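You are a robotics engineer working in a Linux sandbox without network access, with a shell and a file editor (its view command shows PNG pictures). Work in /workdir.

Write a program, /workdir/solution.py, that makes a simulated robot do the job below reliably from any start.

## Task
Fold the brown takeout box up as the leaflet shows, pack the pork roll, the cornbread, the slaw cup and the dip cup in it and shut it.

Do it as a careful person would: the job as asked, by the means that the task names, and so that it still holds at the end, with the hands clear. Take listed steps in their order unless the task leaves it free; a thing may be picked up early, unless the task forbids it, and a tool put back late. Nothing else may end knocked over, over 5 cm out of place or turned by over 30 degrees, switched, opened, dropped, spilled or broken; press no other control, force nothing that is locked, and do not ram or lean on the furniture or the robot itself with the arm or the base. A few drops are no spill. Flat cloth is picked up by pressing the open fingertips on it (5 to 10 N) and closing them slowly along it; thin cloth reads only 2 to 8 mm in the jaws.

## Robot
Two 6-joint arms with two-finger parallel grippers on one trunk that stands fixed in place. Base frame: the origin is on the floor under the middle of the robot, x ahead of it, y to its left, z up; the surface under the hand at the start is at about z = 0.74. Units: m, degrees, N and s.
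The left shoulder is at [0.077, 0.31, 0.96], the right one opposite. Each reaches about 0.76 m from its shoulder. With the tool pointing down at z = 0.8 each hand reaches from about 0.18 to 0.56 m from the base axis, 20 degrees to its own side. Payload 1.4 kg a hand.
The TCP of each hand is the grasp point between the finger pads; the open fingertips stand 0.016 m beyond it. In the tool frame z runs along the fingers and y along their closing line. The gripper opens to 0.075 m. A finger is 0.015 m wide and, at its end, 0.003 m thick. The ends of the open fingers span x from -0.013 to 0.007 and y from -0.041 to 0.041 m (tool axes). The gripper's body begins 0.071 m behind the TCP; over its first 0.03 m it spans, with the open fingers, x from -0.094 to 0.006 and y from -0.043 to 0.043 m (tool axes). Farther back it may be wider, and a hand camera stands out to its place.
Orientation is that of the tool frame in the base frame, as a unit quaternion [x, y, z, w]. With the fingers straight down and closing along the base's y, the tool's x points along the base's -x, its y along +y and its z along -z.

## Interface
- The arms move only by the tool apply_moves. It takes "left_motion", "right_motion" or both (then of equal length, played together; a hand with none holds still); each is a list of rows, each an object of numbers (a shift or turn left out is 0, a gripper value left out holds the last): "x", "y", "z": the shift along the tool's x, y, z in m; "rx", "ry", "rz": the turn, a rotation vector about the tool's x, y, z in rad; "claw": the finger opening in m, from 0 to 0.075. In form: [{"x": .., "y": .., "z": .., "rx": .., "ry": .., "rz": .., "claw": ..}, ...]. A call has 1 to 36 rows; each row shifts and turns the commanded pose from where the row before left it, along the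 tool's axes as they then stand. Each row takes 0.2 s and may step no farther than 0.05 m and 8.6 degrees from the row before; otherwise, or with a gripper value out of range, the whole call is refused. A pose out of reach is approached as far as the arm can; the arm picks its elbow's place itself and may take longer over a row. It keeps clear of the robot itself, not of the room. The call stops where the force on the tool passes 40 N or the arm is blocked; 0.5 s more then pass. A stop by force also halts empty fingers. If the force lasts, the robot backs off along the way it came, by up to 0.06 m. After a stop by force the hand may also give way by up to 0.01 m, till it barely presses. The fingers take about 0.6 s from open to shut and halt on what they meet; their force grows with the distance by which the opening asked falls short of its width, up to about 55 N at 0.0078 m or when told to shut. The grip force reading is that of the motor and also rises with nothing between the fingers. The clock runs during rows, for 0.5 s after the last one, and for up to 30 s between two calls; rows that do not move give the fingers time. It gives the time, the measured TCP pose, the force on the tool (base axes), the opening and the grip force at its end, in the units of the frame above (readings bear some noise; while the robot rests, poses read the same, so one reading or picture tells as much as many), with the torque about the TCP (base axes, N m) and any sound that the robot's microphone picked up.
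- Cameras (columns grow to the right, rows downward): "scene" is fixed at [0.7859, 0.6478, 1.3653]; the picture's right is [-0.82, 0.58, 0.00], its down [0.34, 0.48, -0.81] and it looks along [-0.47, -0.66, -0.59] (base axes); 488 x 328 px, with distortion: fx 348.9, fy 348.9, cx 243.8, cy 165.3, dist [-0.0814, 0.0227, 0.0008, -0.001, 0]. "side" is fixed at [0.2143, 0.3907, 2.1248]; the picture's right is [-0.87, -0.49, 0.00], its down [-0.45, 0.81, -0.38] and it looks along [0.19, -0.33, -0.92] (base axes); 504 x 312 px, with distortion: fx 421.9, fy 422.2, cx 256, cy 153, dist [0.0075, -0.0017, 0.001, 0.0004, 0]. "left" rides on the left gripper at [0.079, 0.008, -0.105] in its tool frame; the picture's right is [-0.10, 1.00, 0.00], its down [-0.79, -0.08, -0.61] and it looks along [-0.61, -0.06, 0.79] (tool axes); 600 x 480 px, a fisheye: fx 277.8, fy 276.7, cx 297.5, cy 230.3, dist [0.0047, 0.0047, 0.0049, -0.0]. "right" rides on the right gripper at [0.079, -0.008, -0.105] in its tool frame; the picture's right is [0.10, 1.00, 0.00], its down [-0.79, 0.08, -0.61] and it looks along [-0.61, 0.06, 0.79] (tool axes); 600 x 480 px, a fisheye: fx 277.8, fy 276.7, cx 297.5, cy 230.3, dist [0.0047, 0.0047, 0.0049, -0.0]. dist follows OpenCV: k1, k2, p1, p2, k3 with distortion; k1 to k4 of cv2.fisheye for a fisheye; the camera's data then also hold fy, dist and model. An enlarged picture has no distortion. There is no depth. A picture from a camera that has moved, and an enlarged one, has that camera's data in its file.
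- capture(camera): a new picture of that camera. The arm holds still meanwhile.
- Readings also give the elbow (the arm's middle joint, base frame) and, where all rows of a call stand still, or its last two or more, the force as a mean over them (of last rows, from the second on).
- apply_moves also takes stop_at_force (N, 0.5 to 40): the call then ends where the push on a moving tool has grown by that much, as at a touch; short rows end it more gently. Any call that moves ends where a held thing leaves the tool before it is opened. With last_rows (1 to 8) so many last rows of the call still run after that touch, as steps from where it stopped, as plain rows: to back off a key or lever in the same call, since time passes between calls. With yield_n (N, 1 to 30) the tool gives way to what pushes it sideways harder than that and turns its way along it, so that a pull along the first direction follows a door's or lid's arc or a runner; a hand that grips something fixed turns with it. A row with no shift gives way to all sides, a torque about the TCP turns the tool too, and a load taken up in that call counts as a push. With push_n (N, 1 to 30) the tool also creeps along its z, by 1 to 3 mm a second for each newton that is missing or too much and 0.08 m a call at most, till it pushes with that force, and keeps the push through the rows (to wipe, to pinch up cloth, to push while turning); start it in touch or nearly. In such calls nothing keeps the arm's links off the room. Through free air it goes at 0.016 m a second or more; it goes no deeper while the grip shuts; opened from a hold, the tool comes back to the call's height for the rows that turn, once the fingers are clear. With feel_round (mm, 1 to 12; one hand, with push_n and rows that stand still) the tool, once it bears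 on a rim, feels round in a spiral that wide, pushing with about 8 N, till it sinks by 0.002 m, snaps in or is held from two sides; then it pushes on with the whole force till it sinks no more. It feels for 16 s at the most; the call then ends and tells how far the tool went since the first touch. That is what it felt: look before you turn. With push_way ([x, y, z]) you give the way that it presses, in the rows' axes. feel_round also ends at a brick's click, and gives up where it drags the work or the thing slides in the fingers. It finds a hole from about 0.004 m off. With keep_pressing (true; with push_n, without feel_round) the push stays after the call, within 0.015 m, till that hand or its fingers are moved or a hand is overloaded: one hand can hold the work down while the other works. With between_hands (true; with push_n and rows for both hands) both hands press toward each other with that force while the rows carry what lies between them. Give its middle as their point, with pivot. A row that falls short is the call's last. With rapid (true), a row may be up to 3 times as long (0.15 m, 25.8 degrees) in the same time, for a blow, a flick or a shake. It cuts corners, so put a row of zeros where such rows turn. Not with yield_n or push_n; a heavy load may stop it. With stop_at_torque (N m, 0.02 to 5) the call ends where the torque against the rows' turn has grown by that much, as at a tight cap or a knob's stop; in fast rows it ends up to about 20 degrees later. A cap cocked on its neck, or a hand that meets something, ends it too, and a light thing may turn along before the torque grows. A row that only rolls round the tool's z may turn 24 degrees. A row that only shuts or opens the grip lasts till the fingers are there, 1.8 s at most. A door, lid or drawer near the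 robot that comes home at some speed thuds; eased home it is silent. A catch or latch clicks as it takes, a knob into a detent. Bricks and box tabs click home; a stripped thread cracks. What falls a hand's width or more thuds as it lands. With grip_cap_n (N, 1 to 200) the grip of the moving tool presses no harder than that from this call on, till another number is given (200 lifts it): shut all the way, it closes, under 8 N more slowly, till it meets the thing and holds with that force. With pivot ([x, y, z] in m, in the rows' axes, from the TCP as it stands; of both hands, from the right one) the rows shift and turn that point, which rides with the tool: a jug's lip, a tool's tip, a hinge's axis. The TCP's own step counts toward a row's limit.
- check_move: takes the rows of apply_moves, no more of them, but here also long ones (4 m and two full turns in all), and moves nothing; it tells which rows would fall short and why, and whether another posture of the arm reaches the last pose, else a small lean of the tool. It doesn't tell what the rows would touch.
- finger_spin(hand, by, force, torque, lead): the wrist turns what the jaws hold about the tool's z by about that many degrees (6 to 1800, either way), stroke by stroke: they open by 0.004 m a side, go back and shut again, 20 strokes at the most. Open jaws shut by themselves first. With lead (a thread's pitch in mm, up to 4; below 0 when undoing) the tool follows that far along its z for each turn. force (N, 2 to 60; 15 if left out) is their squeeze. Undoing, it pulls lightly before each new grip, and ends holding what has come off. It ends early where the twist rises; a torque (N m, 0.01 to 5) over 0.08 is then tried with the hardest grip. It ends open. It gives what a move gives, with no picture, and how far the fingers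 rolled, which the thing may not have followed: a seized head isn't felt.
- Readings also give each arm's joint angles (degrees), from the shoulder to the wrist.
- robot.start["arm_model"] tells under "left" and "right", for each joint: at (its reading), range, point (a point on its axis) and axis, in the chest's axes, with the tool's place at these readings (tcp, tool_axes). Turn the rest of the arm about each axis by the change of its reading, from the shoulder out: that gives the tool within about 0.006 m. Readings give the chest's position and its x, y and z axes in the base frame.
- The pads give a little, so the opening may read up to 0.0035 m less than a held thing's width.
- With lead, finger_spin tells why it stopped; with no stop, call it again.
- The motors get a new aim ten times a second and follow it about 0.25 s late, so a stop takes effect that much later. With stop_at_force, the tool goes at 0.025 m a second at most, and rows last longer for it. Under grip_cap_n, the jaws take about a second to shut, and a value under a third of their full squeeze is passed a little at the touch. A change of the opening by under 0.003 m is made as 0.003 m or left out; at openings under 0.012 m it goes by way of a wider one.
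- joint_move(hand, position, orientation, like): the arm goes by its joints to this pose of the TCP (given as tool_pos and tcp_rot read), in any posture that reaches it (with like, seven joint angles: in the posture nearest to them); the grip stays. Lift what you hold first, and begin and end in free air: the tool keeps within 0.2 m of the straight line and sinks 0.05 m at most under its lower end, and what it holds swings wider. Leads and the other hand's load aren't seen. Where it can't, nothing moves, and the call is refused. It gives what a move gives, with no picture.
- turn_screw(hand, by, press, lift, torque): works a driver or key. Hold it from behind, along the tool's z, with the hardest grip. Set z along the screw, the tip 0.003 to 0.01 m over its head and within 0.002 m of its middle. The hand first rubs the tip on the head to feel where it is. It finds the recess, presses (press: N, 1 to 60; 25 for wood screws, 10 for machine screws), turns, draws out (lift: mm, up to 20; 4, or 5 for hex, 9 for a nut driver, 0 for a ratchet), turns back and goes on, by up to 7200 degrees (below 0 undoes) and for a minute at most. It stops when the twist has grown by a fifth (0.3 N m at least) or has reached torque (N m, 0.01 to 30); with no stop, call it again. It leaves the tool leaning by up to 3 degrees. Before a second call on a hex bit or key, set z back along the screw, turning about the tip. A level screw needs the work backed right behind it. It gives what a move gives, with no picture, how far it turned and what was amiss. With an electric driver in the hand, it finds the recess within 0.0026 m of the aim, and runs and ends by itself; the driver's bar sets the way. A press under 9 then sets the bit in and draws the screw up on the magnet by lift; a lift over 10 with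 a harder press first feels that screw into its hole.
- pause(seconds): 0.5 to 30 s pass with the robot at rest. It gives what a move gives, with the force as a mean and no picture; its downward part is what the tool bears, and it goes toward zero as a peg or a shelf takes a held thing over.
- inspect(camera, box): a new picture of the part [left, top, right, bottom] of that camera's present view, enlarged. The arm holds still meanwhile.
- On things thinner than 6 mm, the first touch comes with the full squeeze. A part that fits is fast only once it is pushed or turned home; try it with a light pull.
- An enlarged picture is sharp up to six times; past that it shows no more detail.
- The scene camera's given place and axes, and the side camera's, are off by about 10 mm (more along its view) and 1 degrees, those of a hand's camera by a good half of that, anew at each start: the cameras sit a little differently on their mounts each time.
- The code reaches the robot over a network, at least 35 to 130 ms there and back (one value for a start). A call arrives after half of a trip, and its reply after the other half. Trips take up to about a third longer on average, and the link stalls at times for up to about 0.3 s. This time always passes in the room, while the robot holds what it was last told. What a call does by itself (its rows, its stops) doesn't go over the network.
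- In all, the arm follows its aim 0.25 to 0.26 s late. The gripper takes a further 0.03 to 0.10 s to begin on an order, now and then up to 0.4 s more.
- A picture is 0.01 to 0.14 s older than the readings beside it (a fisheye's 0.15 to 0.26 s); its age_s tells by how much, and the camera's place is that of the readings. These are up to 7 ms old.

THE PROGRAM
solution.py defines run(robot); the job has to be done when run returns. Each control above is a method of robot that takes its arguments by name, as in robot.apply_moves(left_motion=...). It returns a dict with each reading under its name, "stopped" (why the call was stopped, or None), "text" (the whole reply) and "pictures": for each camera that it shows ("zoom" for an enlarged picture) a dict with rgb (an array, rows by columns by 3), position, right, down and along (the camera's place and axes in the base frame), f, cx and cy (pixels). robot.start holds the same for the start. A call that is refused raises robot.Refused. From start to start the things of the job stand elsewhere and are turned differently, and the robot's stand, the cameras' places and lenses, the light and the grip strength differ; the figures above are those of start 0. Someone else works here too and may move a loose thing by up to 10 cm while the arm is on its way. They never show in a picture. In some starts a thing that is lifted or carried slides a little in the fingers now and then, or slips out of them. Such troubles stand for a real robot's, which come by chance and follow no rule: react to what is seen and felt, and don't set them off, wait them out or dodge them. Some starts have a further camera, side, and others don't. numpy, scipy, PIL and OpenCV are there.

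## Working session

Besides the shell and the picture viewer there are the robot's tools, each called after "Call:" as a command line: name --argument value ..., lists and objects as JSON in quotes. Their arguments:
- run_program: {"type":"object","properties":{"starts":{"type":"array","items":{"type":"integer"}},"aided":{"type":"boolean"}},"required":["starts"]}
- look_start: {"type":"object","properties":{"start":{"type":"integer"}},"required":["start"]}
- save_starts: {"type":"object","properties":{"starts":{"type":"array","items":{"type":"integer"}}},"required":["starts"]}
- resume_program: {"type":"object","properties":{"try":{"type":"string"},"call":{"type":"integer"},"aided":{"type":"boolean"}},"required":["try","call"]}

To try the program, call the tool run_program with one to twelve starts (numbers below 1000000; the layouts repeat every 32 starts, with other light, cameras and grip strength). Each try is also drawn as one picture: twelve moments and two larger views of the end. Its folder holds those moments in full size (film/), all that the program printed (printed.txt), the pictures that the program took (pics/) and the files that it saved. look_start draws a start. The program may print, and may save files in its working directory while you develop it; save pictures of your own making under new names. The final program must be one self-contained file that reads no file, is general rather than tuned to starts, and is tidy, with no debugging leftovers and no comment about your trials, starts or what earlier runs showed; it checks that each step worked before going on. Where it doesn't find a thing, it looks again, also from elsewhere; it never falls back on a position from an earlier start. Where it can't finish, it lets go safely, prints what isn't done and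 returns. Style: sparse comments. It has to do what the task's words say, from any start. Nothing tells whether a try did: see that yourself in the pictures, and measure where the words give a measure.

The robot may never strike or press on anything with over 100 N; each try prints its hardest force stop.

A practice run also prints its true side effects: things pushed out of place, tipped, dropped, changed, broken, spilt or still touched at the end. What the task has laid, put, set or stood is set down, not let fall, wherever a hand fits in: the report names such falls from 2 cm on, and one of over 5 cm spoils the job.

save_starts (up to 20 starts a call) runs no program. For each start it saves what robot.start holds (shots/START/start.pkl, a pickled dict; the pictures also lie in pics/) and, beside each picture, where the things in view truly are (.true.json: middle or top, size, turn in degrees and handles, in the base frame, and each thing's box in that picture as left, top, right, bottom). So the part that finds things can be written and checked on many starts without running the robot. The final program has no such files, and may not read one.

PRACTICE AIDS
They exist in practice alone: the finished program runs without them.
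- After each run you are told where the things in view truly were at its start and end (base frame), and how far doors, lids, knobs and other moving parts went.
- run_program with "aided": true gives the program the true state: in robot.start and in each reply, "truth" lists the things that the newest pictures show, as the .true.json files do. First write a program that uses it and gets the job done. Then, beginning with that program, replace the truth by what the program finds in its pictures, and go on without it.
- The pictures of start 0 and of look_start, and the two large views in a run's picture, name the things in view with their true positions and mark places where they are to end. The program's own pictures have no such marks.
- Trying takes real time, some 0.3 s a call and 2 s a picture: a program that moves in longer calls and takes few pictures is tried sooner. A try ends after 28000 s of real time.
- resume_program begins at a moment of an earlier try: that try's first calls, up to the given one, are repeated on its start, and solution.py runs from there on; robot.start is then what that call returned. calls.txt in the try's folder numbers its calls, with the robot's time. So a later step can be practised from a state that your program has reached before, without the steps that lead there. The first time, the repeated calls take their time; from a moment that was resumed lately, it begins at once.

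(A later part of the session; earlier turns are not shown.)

```bash
cd /workdir && ls && wc -l dev/*.py && cat mk.sh res.sh
```

```text
blank.png
dev
geo.py
last.sh
lay.py
lock
log.txt
m.png
m2.png
mk.sh
mont.py
obs.pkl
old
ov.py
pics
res.sh
runs
shots
solution.py
start0
t.py
t2.py
tools
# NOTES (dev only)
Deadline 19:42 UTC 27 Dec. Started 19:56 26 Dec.
  340 dev/act.py
  173 dev/act_old.py
  242 dev/cal.py
   25 dev/cam.py
  147 dev/core.py
   52 dev/dbg.py
  200 dev/do.py
   79 dev/front.py
   16 dev/lib0.py
   75 dev/lib1.py
  146 dev/model.py
  305 dev/plan.py
   73 dev/vis.py
   19 dev/x1.py
 1892 total
#!/bin/bash
cat dev/core.py dev/model.py dev/dbg.py dev/vis.py dev/cal.py dev/plan.py dev/do.py - > solution.py
#!/bin/bash
D=$(./last.sh); echo $D last call: $(tail -1 $D/calls.txt | cut -c1-30); sed 's/  */ /g' $D/log.txt; python3 mont.py m.png ${1:-4} ${2:-0.7} $(ls $D/pics/*.png | grep -v /000 | tail -n +${3:-2})
```

```bash
cd /workdir && cat dev/core.py dev/model.py
```

```text
import time

import cv2
import numpy as np
from scipy.optimize import least_squares
from scipy.spatial.transform import Rotation as Rot

TABLE = 0.74
CARD = 0.003
UP = np.array([0.0, 0.0, 1.0])
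ZERO = np.zeros(3)
TIP = np.array([0.0, 0.0, 0.016])
WRIST = np.array([0.0447, 0.0, 0.182])
UPPER, FORE, HAND = 0.264, 0.2522, 0.074
GAINS = np.array([80.0, 80, 80, 10, 10, 10])
LIMITS = np.array([[-148, -88, 16, -88, -88, -118], [173, 118, 175, 88, 88, 118]])
SIDE = {'left': 1, 'right': -1}


def vec(*v):
    return np.array(v, float)


def norm(v):
    return np.linalg.norm(v, axis=-1)


def unit(v):
    v = np.asarray(v, float)
    return v / np.maximum(norm(v), 1e-12)[..., None]


def expm(v):
    return cv2.Rodrigues(np.asarray(v, float))[0]


def logm(R):
    return Rot.from_matrix(R).as_rotvec()


def sind(a):
    return np.sin(np.radians(a))


def cosd(a):
    return np.cos(np.radians(a))


def about(k, a):
    R = np.zeros(np.shape(a) + (3, 3))
    i, j = (k + 1) % 3, (k + 2) % 3
    R[..., k, k] = 1
    R[..., i, i] = R[..., j, j] = cosd(a)
    R[..., j, i] = sind(a)
    R[..., i, j] = -R[..., j, i]
    return R


def rx(a):
    return about(0, a)


def ry(a):
    return about(1, a)


def rz(a):
    return about(2, a)


def hor(az):
    return rz(az)[..., 0]


def lean(az, tilt):
    """Direction that is tilted from straight down toward the azimuth."""
    return (rz(az) @ ry(180 - np.asarray(tilt)))[..., 2]


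def frame(z, x):
    """Tool axes from the fingers' direction and the camera's side."""
    z = unit(z)
    y = unit(np.cross(z, x))
    return np.stack([np.cross(y, z), y, z + 0 * y], -1)


def azimuth(v):
    return np.degrees(np.arctan2(v[..., 1], v[..., 0]))


def wrap(a):
    return (a + 180) % 360 - 180


def shoulder(name):
    return vec(0.06, 0.3 * SIDE[name], 0.96)


def ik(name, tip, R):
    """Joint angles for fingertip poses, and the reach left over."""
    w = tip - R @ WRIST - shoulder(name)
    a = azimuth(w)
    L = rz(-a) @ R
    yaw = np.degrees(np.arcsin(np.clip(L[..., 1, 2], -1, 1)))
    pitch = np.degrees(np.arctan2(L[..., 0, 2], L[..., 2, 2])) % 360
    r = norm(w[..., :2]) - 0.02 - HAND * sind(pitch)
    h = w[..., 2] - HAND * cosd(pitch)
    d = np.hypot(r, h)
    el = np.arccos(np.clip((d * d - UPPER ** 2 - FORE ** 2) / (2 * UPPER * FORE), -1, 1))
    sh = np.degrees(np.arctan2(r, h) - np.arctan2(FORE * np.sin(el), UPPER + FORE * np.cos(el)))
    el = np.degrees(el) + 13.76
    roll = azimuth((rx(yaw) @ ry(-pitch) @ L)[..., 0])
    return np.stack([a, sh, el, pitch - sh - el, yaw, roll], -1), UPPER + FORE - d


def links(name, q):
    """Shoulder, elbow, wrist joints and fingertip, and the tool's axes."""
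    a, sh, el, bend, yaw, roll = np.moveaxis(q, -1, 0)
    A = rz(a)
    pts = [shoulder(name) + A[..., 0] * 0.02]
    for length, angle in ((UPPER, sh), (FORE, sh + el - 13.76), (HAND, sh + el + bend)):
        pts.append(pts[-1] + (A @ ry(angle))[..., 2] * length)
    R = A @ ry(sh + el + bend) @ rx(-yaw) @ rz(roll)
    return pts + [pts[-1] + R @ WRIST], R


def fk(name, q):
    pts, R = links(name, q)
    return pts[-1], R


def jacobian(name, q):
    """Fingertip shift and turn for each joint's turn."""
    pts, R = links(name, q)
    A = rz(q[..., 0])
    axes = [A[..., 2], A[..., 1], A[..., 1], A[..., 1], -(A @ ry(q[..., 1:4].sum(-1)))[..., 0], R[..., 2]]
    points = [shoulder(name), *pts[:4], pts[3]]
    return np.stack([np.concatenate([np.cross(a, pts[4] - p), a], -1) for a, p in zip(axes, points)], -1)


def loaded(name, q, force):
    """The angles that the soft joints must be asked for to push with this force."""
    return q + np.degrees(force @ jacobian(name, q)[..., :3, :] / GAINS)


def slack(q):
    return np.minimum(q - LIMITS[0], LIMITS[1] - q).min(-1)


def mirrored(points):
    return [(-x, y) for x, y in points[::-1]]


def both_halves(points):
    return points + mirrored(points)


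def make_panels():
    """Parent, hinge point, way out from the hinge and outline of each panel on the flat blank."""
    ear = [(104.8, 88.3), (152.5, 88.3), (152.5, 128), (142.3, 147.7), (104.8, 147.7)]
    wing = [(97, 150.7), (106, 152.4), (115, 158.7), (124, 169), (133, 182.7), (141.5, 200.4), (141.5, 293), (97, 310)]
    side = [(101.6, -88.8), (154.4, -88.8), (154.4, 88.8), (101.6, 88.8)]
    table = {
        'base': (None, (0, 0), (0, 1), both_halves([(101.6, -91.5), (101.6, 91.8)])),
        'front': ('base', (0, -91.5), (0, -1), both_halves([(102.6, -144.6), (102.6, -91.5)])),
        'top': ('front', (0, -144.6), (0, -1), both_halves([(99, -151.3), (99, -144.6)])),
        'inner': ('top', (0, -151.3), (0, -1), both_halves([(95.9, -202), (98.7, -151.3)])),
        'back': ('base', (0, 91.8), (0, 1), both_halves([(101.1, 91.8), (101.1, 144.7)])),
        'lid': ('back', (0, 144.7), (0, 1), both_halves([(97.2, 144.7), (97.2, 317.6)])),
        'flap': ('lid', (0, 317.6), (0, 1), both_halves([(91.5, 317.6), (80, 362)])),
    }
    for name, s, turn in (('near', 1, list), ('far', -1, mirrored)):
        table[name] = 'base', (s * 101.6, 0), (s, 0), turn(side)
        table[name + ' back ear'] = name, (s * 128.6, 88.3), (0, 1), turn(ear)
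        table[name + ' front ear'] = name, (s * 128.6, -88.3), (0, -1), turn([(x, -y) for x, y in ear[::-1]])
        table[name + ' wing'] = 'lid', (s * 97, 230), (s, 0), turn(wing)
    return {name: (parent, vec(*hinge, 0) / 1000, vec(*out, 0), np.c_[outline, np.zeros(len(outline))] / 1000)
            for name, (parent, hinge, out, outline) in table.items()}


PANELS = make_panels()


class Box:
    def __init__(self, x, y, yaw, angles=None):
        self.set(x, y, yaw)
        self.angles = dict.fromkeys(PANELS, 0.0) | (angles or {})

    def set(self, x, y, yaw):
        self.c, self.yaw, self.R = vec(x, y, TABLE), yaw, rz(yaw)

    def w(self, *p):
        return self.c + self.R @ np.array(p, float).ravel()

    def b(self, p):
        return (p - self.c) @ self.R

    def bent(self, angles):
        return Box(*self.c[:2], self.yaw, self.angles | angles)

    def place(self, name):
        """Turn and shift that carry the panel from the flat blank to where it is."""
        parent, hinge, out, _ = PANELS[name]
        if parent is None:
            return self.R, self.c + UP * CARD / 2
        R, t = self.place(parent)
        turned = R @ expm(np.cross(out, UP) * np.radians(self.angles[name]))
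        return turned, t + (R - turned) @ hinge

    def hinge(self, name):
        """Middle of the hinge, and the panel's axes: out from the hinge, along it, off the inner face."""
        R, t = self.place(name)
        _, hinge, out, _ = PANELS[name]
        return t + R @ hinge, R @ np.stack([out, np.cross(UP, out), UP], 1)

    def slab(self, name):
        R, t = self.place(name)
        outline = PANELS[name][3]
        low, high = outline.min(0), outline.max(0)
        return t + R @ (low + high) / 2, R, (high - low + UP * CARD) / 2

    def slabs(self, skip=()):
        """The panels that stand up from the table."""
        slabs = [self.slab(name) for name in PANELS if name not in skip]
        return [s for s in slabs if s[0][2] > TABLE + CARD]


def span(name):
    _, hinge, out, outline = PANELS[name]
    return ((outline - hinge) @ out).max()


def hand_balls(width):
    """Balls that fill the hand, in the tool's axes from the fingertip; the tips come first."""
    balls = []
    for depth, count in ((2, 2), (8, 3), (15, 3), (23, 4), (32, 4), (43, 4), (55, 4), (68, 4)):
        r = max(1.5, np.interp(depth, (0, 28, 68), (2, 6.5, 23.5)) / 2)
        for x in np.linspace(6 - r, -7 - 0.93 * depth + r, count):
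            balls += [(x, s * (width * 500 + r), -depth, r) for s in (1, -1)]
    balls += [(x, y, -88, 15) for x in (-8, -32, -56, -82) for y in (-30, 0, 30)]
    balls += [(-45, 0, -125, 32), (-45, 0, -165, 30), (-82, 0, -116, 17), (85, 0, -132, 20)] + [(x, 0, -134, 8) for x in (5, 25, 45)]
    return np.array(balls) / 1000


WRIST_BALLS = np.array([(-70, 0, 78, 33), (-70, 0, 55, 31), (-25, 0, 66, 32), (-3, 0, 10, 47)]) / 1000
FOREARM_BALLS = np.array([(0, 0, -42, 40), (0, 0, -100, 35), (0, 0, -150, 38), (0, 0, -195, 48), (10, 0, -240, 70)]) / 1000


FINGERS = 56


def body(name, q, width=0.0):
    pts, R = links(name, q)
    swing, slope = rz(q[..., 0]), q[..., 1] + q[..., 2]
    parts = (pts[4], R, hand_balls(width)), (pts[2], swing @ ry(slope + q[..., 3]), WRIST_BALLS), (pts[2], swing @ ry(slope), FOREARM_BALLS)
    centres = [p[..., None, :] + balls[:, :3] @ np.swapaxes(axes, -1, -2) for p, axes, balls in parts]
    return np.concatenate(centres, -2).astype(np.float32), np.concatenate([balls[:, 3] for _, _, balls in parts]).astype(np.float32)


def coarse(centres, radii):
    keep = (radii > 0.0075) | (np.arange(len(radii)) < 2)
    return centres[..., keep, :], radii[keep]


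def slab_gap(centres, radii, slabs):
    flat = centres.reshape(-1, 3).T
    gap = np.ones(flat.shape[1], np.float32)
    for middle, R, half in slabs:
        d = np.abs(np.float32(R.T) @ flat - np.float32(middle @ R)[:, None]) - np.float32(half)[:, None]
        gap = np.minimum(gap, np.sqrt((np.maximum(d, 0) ** 2).sum(0)) + np.minimum(d.max(0), 0))
    return (gap.reshape(centres.shape[:-1]) - radii).min(-1)


def ball_gap(centres, radii, others, other_radii):
    flat = centres.reshape(-1, 3)
    square = (others ** 2).sum(1)[:, None] - 2 * others @ flat.T + (flat ** 2).sum(1)
    gap = (np.sqrt(np.maximum(square, 0)) - other_radii[:, None]).min(0)
    return (gap.reshape(centres.shape[:-1]) - radii).min(-1)


def jut(R, way, width=0.0):
    """How far the chisel-shaped tips stand out that way from the point between them."""
    d = way @ R
    return np.maximum(0.006 * d[..., 0], -0.007 * d[..., 0]) + (width / 2 + 0.002) * np.abs(d[..., 1])


def lowest(R, width=0.0):
    return jut(R, -UP, width)


TRUNK = [(vec(*middle), np.eye(3), vec(*half)) for middle, half in (
    ((0.03, 0, 0.826), (0.134, 0.435, 0.035)), ((0, 0, 0.9), (0.14, 0.12, 0.06)),
    ((0.06, 0.3, 0.94), (0.055, 0.05, 0.1)), ((0.06, -0.3, 0.94), (0.055, 0.05, 0.1)))]
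```

```bash
cd /workdir && cat dev/cal.py dev/vis.py dev/dbg.py
```

```text
CAL_SIGMA = np.array([1, 1.5, 2, 4, 3, 3] + [0.012] * 3 + [0.008] * 3 + [0.008, 0.008, 0.012] + [0.02] * 3 + [0.002, 0.001, 0.002] + [1.5, 1.5, 3, 3])


FRICTION = vec(0.28, 0.62, 0.46, 0.35, 0.35, 0.43)


class Arm:
    going = np.zeros(6)

    def __init__(self, robot, name):
        self.robot, self.name = robot, name
        self.cal = np.zeros(len(CAL_SIGMA))
        self.read(robot.start)
        self.cmd = self.raw
        self.claw = self.width
        p, R = campose(robot.start['pictures'][name])
        self.mount = self.raw[1].T @ (p - self.raw[0]), self.raw[1].T @ R
        self.views, self.tips = [], []
        self.bias, self.goal = np.zeros(6), self.raw

    def read(self, r):
        n = self.name
        if n + '_tool_pos' in r:
            R = Rot.from_quat(r[n + '_tcp_rot']).as_matrix()
            self.raw = np.array(r[n + '_tool_pos']) + R @ TIP, R
            self.force = np.array(r[n + '_wrist_force'])
            self.width = r[n + '_gripper_width']
            self.last = r

    def offsets(self, q, cal):
        """How far the joints truly stand from their readings."""
        pts, R = links(self.name, q)
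        mass, out = pts[4] - R @ vec(0.04, 0, 0.13), hor(q[..., 0])
        levers = [((mass - p) * way).sum(-1) for p, way in zip(pts, (out, out, out, np.cross(UP, out)))]
        return cal[:6] + np.stack([0 * levers[0], *levers, 0 * levers[0]], -1) * np.r_[0, cal[21:25], 0] / 0.3

    def mounted(self, points, cal):
        s = shoulder(self.name)
        return (points - s) @ expm(cal[9:12]).T + s + cal[6:9]

    def pose(self, q, cal=None):
        cal = self.cal if cal is None else cal
        p, R = fk(self.name, q + self.offsets(q, cal))
        return self.mounted(p + R @ cal[18:21], cal), expm(cal[9:12]) @ R

    def body(self, q, width=0.0):
        centres, radii = body(self.name, q + self.offsets(q, self.cal), width)
        return np.float32(self.mounted(centres, self.cal)), radii

    def true(self, reading):
        return self.pose(ik(self.name, *reading)[0])

    def solve(self, tip, R):
        """Joint readings that put the fingertip there, and the degrees left to the nearest limit."""
        cal, B, s = self.cal, expm(self.cal[9:12]), shoulder(self.name)
        q, reach = ik(self.name, (tip - cal[6:9] - s) @ B + s - B.T @ R @ cal[18:21], B.T @ R)
        q = q - self.offsets(q - cal[:6], cal)
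        return q, np.minimum(slack(q), reach * 600)

    def joints(self, tip, R):
        return self.solve(tip, R)[0]

    def lens(self, cal):
        p, R = self.mount
        return p + R @ cal[12:15] - cal[18:21], R @ expm(cal[15:18])

    def joints_of(self, pic):
        p, R = campose(pic)
        R = R @ self.mount[1].T
        return ik(self.name, p - R @ self.mount[0], R)[0]

    def camera(self, q, cal=None):
        cal = self.cal if cal is None else cal
        p, R = self.pose(q, cal)
        cp, cR = self.lens(cal)
        return p + R @ cp, R @ cR

    def tip_pixel(self, pic, y, cal, back=0.0):
        cp, cR = self.lens(cal)
        return project(pic, (vec(0.0055, y, -back) - cp) @ cR)

    @property
    def pos(self):
        return self.true(self.raw)[0]

    @property
    def aim(self):
        return self.true(self.cmd)

    @property
    def push(self):
        """Force that the soft joints put on the fingertip."""
        q = ik(self.name, *self.raw)[0]
        lag = wrap(ik(self.name, *self.cmd)[0] - q) - self.bias
        weight = vec(1, 1, 1, 4, 4, 4)
        J = jacobian(self.name, q)[:3].T
        return np.linalg.lstsq(J * weight[:, None], GAINS * np.radians(lag) * weight, rcond=None)[0]

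    def target(self, tip, R, force=(0, 0, 0), torque=(0, 0, 0), going=0):
        q = self.joints(tip, R)
        return fk(self.name, q + self.bias + going * FRICTION + np.degrees(jacobian(self.name, q).T @ np.r_[force, torque] / GAINS))

    def rows(self, way, step, turn, counts=None):
        """Rows through waypoints (tip, axes[, force, torque, claw, least rows]); None keeps the last."""
        rows, self.counts = [], []
        p, R = self.cmd
        q, going = self.joints(*self.goal), self.going
        for k, point in enumerate(way):
            tip, axes, force, torque, claw, least = tuple(point) + (None, None, ZERO, ZERO, None, 1)[len(point):]
            q, before = self.joints(tip, axes), q
            going = np.clip(going + wrap(q - before) / 0.25, -1, 1)
            p1, R1 = self.target(tip, axes, force, torque, going)
            p0, R0, rv = p, R, logm(R.T @ R1)
            shift = norm(p1 - R1 @ TIP - p0 + R0 @ TIP)
            n = max(least, int(np.ceil(max(shift / step, np.degrees(norm(rv)) / turn))))
            n = n if counts is None else counts[k]
            self.counts.append(n)
            for i in range(1, n + 1):
                pn, Rn = p0 + (p1 - p0) * i / n, R0 @ expm(rv * i / n)
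                d = R.T @ (pn - Rn @ TIP - p + R @ TIP)
                rows.append(dict(zip(('x', 'y', 'z', 'rx', 'ry', 'rz'), map(float, np.r_[d, rv / n]))))
                p, R = pn, Rn
            if claw is not None:
                rows[-n]['claw'] = self.claw = float(claw)
        self.next_going = going
        return rows, (p, R)

    def send(self, rows, **kw):
        self.short = False
        for i in range(0, len(rows), 36):
            r = self.robot.apply_moves(**{self.name + '_motion': rows[i:i + 36]}, **kw)
            self.read(r)
            if notes(r): log('NOTE', self.name, notes(r))
            self.short = bool(r['stopped']) or 'out of reach' in r['text']
            if self.short:
                self.cmd = self.raw
                return False
        return True

    def bearable(self, point):
        """The share of a waypoint's load under which the tool still counts as following."""
        tip, R, force, torque = point[:4]
        lag = norm(self.target(tip, R, force, torque)[0] - self.target(tip, R)[0])
        return min(1.0, 0.09 / max(lag, 1e-6))

    def path(self, way, step=0.03, turn=7.5, claw=None, hold=0, **kw):
        rows, end = self.rows(way, step, turn)
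        rows += [{} for _ in range(hold)]
        if claw is not None:
            rows[0]['claw'] = self.claw = float(claw)
        self.goal, self.going = way[-1][:2], self.next_going
        if self.send(rows, **kw):
            self.cmd = end
        return not self.short

    def grip(self, claw, cap=200, hold=2):
        self.claw = float(claw)
        return self.send([{'claw': self.claw}] + [{} for _ in range(hold)], grip_cap_n=cap)

    def go(self, tip, R=None, force=(0, 0, 0), torque=(0, 0, 0), **kw):
        return self.path([(tip, self.goal[1] if R is None else R, force, torque)], **kw)

    def by(self, d, **kw):
        return self.go(self.goal[0] + d, **kw)

    def settle(self, n=3, tol=0.0015):
        for _ in range(n):
            p, R = self.true(self.raw)
            if np.linalg.norm(self.goal[0] - p) < tol and np.linalg.norm(logm(self.goal[1] @ R.T)) < 0.015:
                break
            error = wrap(self.joints(*self.goal) - ik(self.name, *self.raw)[0])
            back = (error * self.going < 0) & (np.abs(error) > 0.1)
            self.bias = np.clip(self.bias + 0.9 * error * ~back, -2, 2)
            self.going = np.where(back, np.sign(error), self.going)
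            self.go(*self.goal)


def together(a, way_a, b, way_b, step=0.03, turn=7.5, **kw):
    """Both hands pass their waypoints at the same moments."""
    pairs = (a, way_a), (b, way_b)
    for arm, way in pairs:
        arm.rows(way, step, turn)
    counts = np.maximum(a.counts, b.counts)
    (rows_a, end_a), (rows_b, end_b) = (arm.rows(way, step, turn, counts) for arm, way in pairs)
    a.goal, b.goal, a.going, b.going = way_a[-1][:2], way_b[-1][:2], a.next_going, b.next_going
    for i in range(0, len(rows_a), 36):
        r = a.robot.apply_moves(**{a.name + '_motion': rows_a[i:i + 36], b.name + '_motion': rows_b[i:i + 36]}, **kw)
        a.read(r)
        b.read(r)
        if notes(r): log('NOTE', notes(r))
        a.short = b.short = bool(r['stopped']) or 'out of reach' in r['text']
        if a.short:
            log(r['text'][:600])
            a.cmd, b.cmd = a.raw, b.raw
            return False
    a.cmd, b.cmd = end_a, end_b
    return True


def take_view(arm, box, dbg=None):
    pic = arm.robot.capture(camera=arm.name)['pictures'][arm.name]
    q = arm.joints_of(pic)
    p, R = arm.camera(q)
    t, Rc, n, rms = fit_flat(pic, box.b(p), box.R.T @ R, dbg=dbg)
    if n >= 70:
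        arm.views.append((q, t, Rc))
    if arm.width > 0.07:
        for y in (arm.width / 2 + 0.0013, -arm.width / 2 - 0.0013):
            g = arm.tip_pixel(pic, y, arm.cal)
            uv = fingertip(pic, g, g - arm.tip_pixel(pic, y, arm.cal, 0.01))
            if uv is not None:
                arm.tips.append((y, uv))
    arm.pic = {k: v for k, v in pic.items() if k != 'rgb'}
    return n


def calibrate(arms, box):
    n = len(CAL_SIGMA)
    start = vec(*box.c[:2], box.yaw)

    def residuals(x):
        b = Box(*(start + x[:3] * [0.02, 0.02, 3]))
        out = [x]
        for i, arm in enumerate(arms):
            cal = x[3 + i * n:3 + (i + 1) * n] * CAL_SIGMA
            tip = -arm.mount[0] @ arm.mount[1]
            for q, t, Rc in arm.views:
                p, R = arm.camera(q, cal)
                out += [(p + R @ tip - b.w(t + Rc @ tip)) / 0.0008, logm(R @ (b.R @ Rc).T) / 0.004]
            for s in (1, -1):
                seen = [(y, *uv) for y, uv in arm.tips if y * s > 0]
                if seen:
                    y, u, v = np.median(seen, 0)
                    out.append((arm.tip_pixel(arm.pic, y, cal) - [u, v]) / 0.3)
        return np.concatenate(out)

    x = least_squares(residuals, np.r_[0, 0, 0, np.concatenate([a.cal / CAL_SIGMA for a in arms])], max_nfev=6).x
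    fit = least_squares(residuals, x, loss='soft_l1', f_scale=2, max_nfev=8)
    box.set(*(start + fit.x[:3] * [0.02, 0.02, 3]))
    for i, arm in enumerate(arms):
        arm.cal = fit.x[3 + i * n:3 + (i + 1) * n] * CAL_SIGMA
    return np.sqrt(np.mean(fit.fun[len(x):] ** 2))
def project(c,Q):
    x,y,z=Q[...,0],Q[...,1],Q[...,2]; d=c.get('dist')
    if c.get('model')=='fisheye':
        r=np.hypot(x,y); th=np.arctan2(r,z); t2=th*th
        s=th*(1+t2*(d[0]+t2*(d[1]+t2*(d[2]+t2*d[3]))))/np.maximum(r,1e-9)
        u,v=x*s,y*s
    else:
        z=np.maximum(z,1e-4); u,v=x/z,y/z
        if d is not None:
            r2=np.minimum(u*u+v*v,2); k=1+r2*(d[0]+r2*(d[1]+r2*d[4]))
            u,v=u*k+2*d[2]*u*v+d[3]*(r2+2*u*u), v*k+d[2]*(r2+2*v*v)+2*d[3]*u*v
    return np.stack([c['cx']+c['f']*u, c['cy']+c.get('fy',c['f'])*v],-1)
def campose(c):
    U,_,V=np.linalg.svd(np.array([c['right'],c['down'],c['along']],float).T); return np.array(c['position'],float),U@V
HALF=np.array([(0,-202),(39.6,-202),(41.5,-205),(72.5,-205),(74.4,-202),(95.9,-202),(99,-145.5),(102.6,-145.5),(104.8,-147.7),(142.3,-147.7),(152.5,-128),(152.5,-88.8),(154.4,-88.8),(154.4,88.8),(152.5,88.8),(152.5,128),(142.3,147.7),(104.8,147.7),(97.2,150.7),(106,152.4),(115,158.7),(124,169),(133,182.7),(141.5,200.4),(141.5,293.3),(97.2,310.2),(97.2,317.6),(91.5,317.6),(80,362),(0,362)])/1000
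OUTLINE=np.r_[HALF,HALF[-2:0:-1]*[-1,1]]
def outline_points(gap=0.005):
    P,N=[],[]
    for a,b in zip(OUTLINE,np.roll(OUTLINE,-1,0)):
        l=np.linalg.norm(b-a)
        if l<0.011: continue
        n=max(1,int((l-0.006)/gap)); d=(b-a)/l
        for t in np.linspace(0.004,l-0.004,n) if n>1 else [l/2]:
            P.append([*(a+d*t),0.003]); N.append([d[1],-d[0],0])
    return np.array(P),np.array(N)
def cardness(rgb):
    f=cv2.GaussianBlur(rgb.astype(np.float32),(0,0),0.8)
    return np.sqrt(np.maximum(f[...,0]-0.75*f[...,2],0)+4)
def sample(img,uv):
    s=uv.shape[:-1]; uv=uv.astype(np.float32).reshape(-1,s[-1] if len(s)>1 else 1,2)
    return cv2.remap(img,uv[...,0],uv[...,1],cv2.INTER_LINEAR,borderMode=cv2.BORDER_REPLICATE).reshape(s)
def fit_flat(c,t,R,reach=(30,20,12,8,5,3,3),dbg=None):
    """t,R: camera pose in box frame"""
    P0,N=outline_points(); img=cardness(c['rgb']); H,W=img.shape; R0,t0=R,t
    for w in reach:
        P=P0.copy(); P[((t-P)*N).sum(1)>0,2]=0.0003
        f=lambda t,R,P=P: project(c,(P-t)@R)
        uv=f(t,R); T=project(c,(P+np.cross([0,0,1],N)*1e-3-t)@R)-uv; n=np.c_[T[:,1],-T[:,0]]; n/=np.linalg.norm(n,axis=1)[:,None]
        n*=np.sign(((project(c,(P+N*1e-3-t)@R)-uv)*n).sum(1))[:,None]
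        s=np.arange(-w-1.5,w+1.51,0.5); prof=sample(img,uv[:,None]+n[:,None]*s[None,:,None])
        g=prof[:,:-6]-prof[:,6:]; k=np.argmax(g*(1-0.3*np.abs(s[3:-3])/w),1).clip(1,g.shape[1]-2); i=np.arange(len(k))
        a,b,d=g[i,k-1],g[i,k],g[i,k+1]; off=s[3:-3][k]+0.5*np.clip(0.5*(a-d)/np.minimum(a-2*b+d,-1e-6),-1,1)
        ok=(uv[:,0]>4)&(uv[:,0]<W-5)&(uv[:,1]>4)&(uv[:,1]<H-5)&(b>1.3)
        if c.get('model')=='fisheye': ok&=np.hypot(uv[:,0]-c['cx'],uv[:,1]-c['cy'])<300
        J=np.stack([((f(t+e*1e-4,R)-uv)*n).sum(1)/1e-4 for e in np.eye(3)]+[((f(t,Rot.from_rotvec(e*1e-4).as_matrix()@R)-uv)*n).sum(1)/1e-4 for e in np.eye(3)],1)
        x=np.zeros(6); lam=np.diag([1/0.02**2]*3+[1/0.08**2]*3)*max(1,w*w/4); cur=np.r_[t-t0,Rot.from_matrix(R@R0.T).as_rotvec()]
        for sc in (w,w/2,w/4,w/6,w/6):
            e=off-J@x; wt=ok/(1+(e/max(sc,0.6))**2)**2
            x=np.linalg.solve(J.T@(J*wt[:,None])+lam,J.T@(wt*off)-lam@cur)
        t=t+x[:3]; R=Rot.from_rotvec(x[3:]).as_matrix()@R
    good=ok&(np.abs(e)<1.2)
    if dbg is not None:
        im=c['rgb'].copy()
        for p,g in zip(f(t,R),good): cv2.circle(im,(int(p[0]*8),int(p[1]*8)),8,(0,255,0) if g else (255,0,0),-1,shift=3)
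        dbg.append(im)
    return t,R,good.sum(),np.sqrt(np.mean(e[good]**2))
def fingertip(c,guess,up):
    """apex of a dark finger over card, in pixels"""
    k=4; r=26; up=unit(up); side=np.array([-up[1],up[0]])
    a,b=np.meshgrid(np.arange(-r*k,r*k+1)/k,np.arange(-r*k,r*k+1)/k)
    uv=guess+a[...,None]*side-b[...,None]*up
    red=sample(c['rgb'][...,0].astype(np.float32),uv); card=sample(cardness(c['rgb']),uv)
    lo,hi=np.percentile(red,2),np.percentile(red,60)
    if hi<lo+50: return None
    n,lab,st,_=cv2.connectedComponentsWithStats((red<(lo+hi)/2).astype(np.uint8))
    if n<2: return None
    j=1+np.argmax(st[1:,4]); m=lab==j; top=st[j,1]
    if top<5*k or top>(2*r-10)*k or not m[-1].any(): return None
    xs=np.nonzero(m[top:top+3*k])[1]; x=xs.mean()
    if not 7*k<x<(2*r-7)*k or m[top+8*k].sum()>19*k: return None
    x=int(x); ring=card[top-4*k:top+8*k,x-7*k:x+7*k][~cv2.dilate(m.astype(np.uint8),np.ones((4*k+1,4*k+1)))[top-4*k:top+8*k,x-7*k:x+7*k].astype(bool)]
    if ring.min()<0.8*np.median(ring) or np.median(ring)<4.5: return None
    return guess+(xs.mean()/k-r)*side-(top/k-r)*up
import pickle
np.set_printoptions(suppress=True,linewidth=200,precision=1)
LOG=open('log.txt','w')
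def log(*a): print(*a,file=LOG,flush=True)
def notes(r): return ' | '.join(l for l in r['text'].split('\n') if not l.startswith(('t:','left_','right_','left joints','right joints','chest','stops so far')))[:260]
SHORT={'back wall':'bw','right back ear':'rbe','right side':'rs','left back ear':'lbe','lid':'lid','left side':'ls','right lid wing':'rw','front wall':'fw','left lid wing':'lw','right front ear':'rfe','wall top':'top','inner wall':'iw','left front ear':'lfe','lid flap':'flap'}
def truth(r):
    o={}
    for t in r.get('truth',[]):
        if t['name']=='brown takeout box': o['box']=t
        elif 'now' in t: o[SHORT[t['name'][18:]]]=t['now']
    return o
def tstr(r):
    o=truth(r); b=o.pop('box',None)
    return (f"[{b['centre'][0]*1000:.0f} {b['centre'][1]*1000:.0f} {b['centre'][2]*1000:.0f} {b['yaw']:.0f} t{b['tilt']}] " if b else '')+' '.join(f'{k}={v:.0f}' for k,v in sorted(o.items()) if abs(v)>0.6)
def save_state(arms,box,name,extra=None):
    pickle.dump(dict(arms={a.name:{k:v for k,v in a.__dict__.items() if k not in('robot','last','other')} for a in arms},box=(*box.c[:2],box.yaw,box.angles),extra=extra,v=2),open(name+'.pkl','wb'))
def load_state(robot,f):
    d=pickle.load(open(f,'rb')); arms=[]
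    for n in ('left','right'):
        a=Arm.__new__(Arm); a.__dict__.update(d['arms'][n]); a.robot=robot; a.last=robot.start; a.__dict__.setdefault('bias',np.zeros(6)); a.__dict__.setdefault('goal',a.aim); arms.append(a)
        if 'v' not in d: a.cal[18]-=0.0055
    load_state.extra=d['extra']; arms[0].other,arms[1].other=arms[1],arms[0]
    return arms[0],arms[1],Box(*d['box'])
def show(tag,a,B):
    rec(a); p,R=a.true(a.raw); W=a.push
    f=lambda v,k=1,d=0:'('+' '.join(f'{x*k:.{d}f}' for x in v)+')'
    log(tag,'tip',f(B.b(p),1000,1),'err',f((p-a.goal[0])@B.R,1000),f(np.degrees(logm(R@a.goal[1].T))@B.R),'push',f(W@B.R,1,1),'|F|',round(np.linalg.norm(a.force)),'w',round(a.width*1000,1),a.last.get(a.name+'_finger_force'),tstr(a.last))
REC=[]
def rec(a):
    r=a.last; n=a.name
    REC.append((n,a.cmd,a.raw,r[n+'_wrist_force'],r[n+'_wrist_torque'],r.get(n+'_joint angles')))
    pickle.dump(REC,open('rec.pkl','wb'))

LONG={'bw':'back','rbe':'near back ear','rs':'near','lbe':'far back ear','lid':'lid','ls':'far','rw':'near wing','fw':'front','lw':'far wing','rfe':'near front ear','top':'top','iw':'inner','lfe':'far front ear','flap':'flap'}
class Track:
    def __init__(s,robot,B,off): s.robot,s.B,s.off=robot,B,np.array(off)
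    def take(s,r):
        t=truth(r); b=t.pop('box',None)
        if b: s.B.set(b['centre'][0]+s.off[0],b['centre'][1]+s.off[1],b['yaw']+s.off[2])
        s.B.angles.update({LONG[k]:v for k,v in t.items()}); return tstr(r)
    def look(s,cam='side'):
        r=s.robot.capture(camera=cam); log('LOOK',s.take(r))
def st(tag,p,a):
    c,Q=a.true(a.raw); w=a.width; s=np.sign(Q[:,1]@p.M[:,0]); d=Q[:,1]*s*(w/2+0.001)
    O=p.foot+p.M@vec(p.behind,0,-0.003); c=c+Q[:,0]*(0.005 if Q[2,0]<0 else -0.006)
    f=lambda v:'(%.1f %.1f %.1f)'%tuple((v-O)@p.M*1000)
    log('  ',tag,'A',f(c-d),'B',f(c+d),'phi %.1f'%np.degrees(np.arcsin(unit(d)[2])),'w %.1f'%(w*1e3),'F',(a.force@p.M).round(0),tone(a.last,p.name))

def tone(r,name):
    o=truth(r); b=o.pop('box',None); k=[k for k,v in LONG.items() if v==name][0]
    return (f"[{b['centre'][0]*1000:.0f} {b['centre'][1]*1000:.0f} {b['yaw']:.0f}] " if b else '')+(f'{o[k]:.0f}' if k in o else '?')
```

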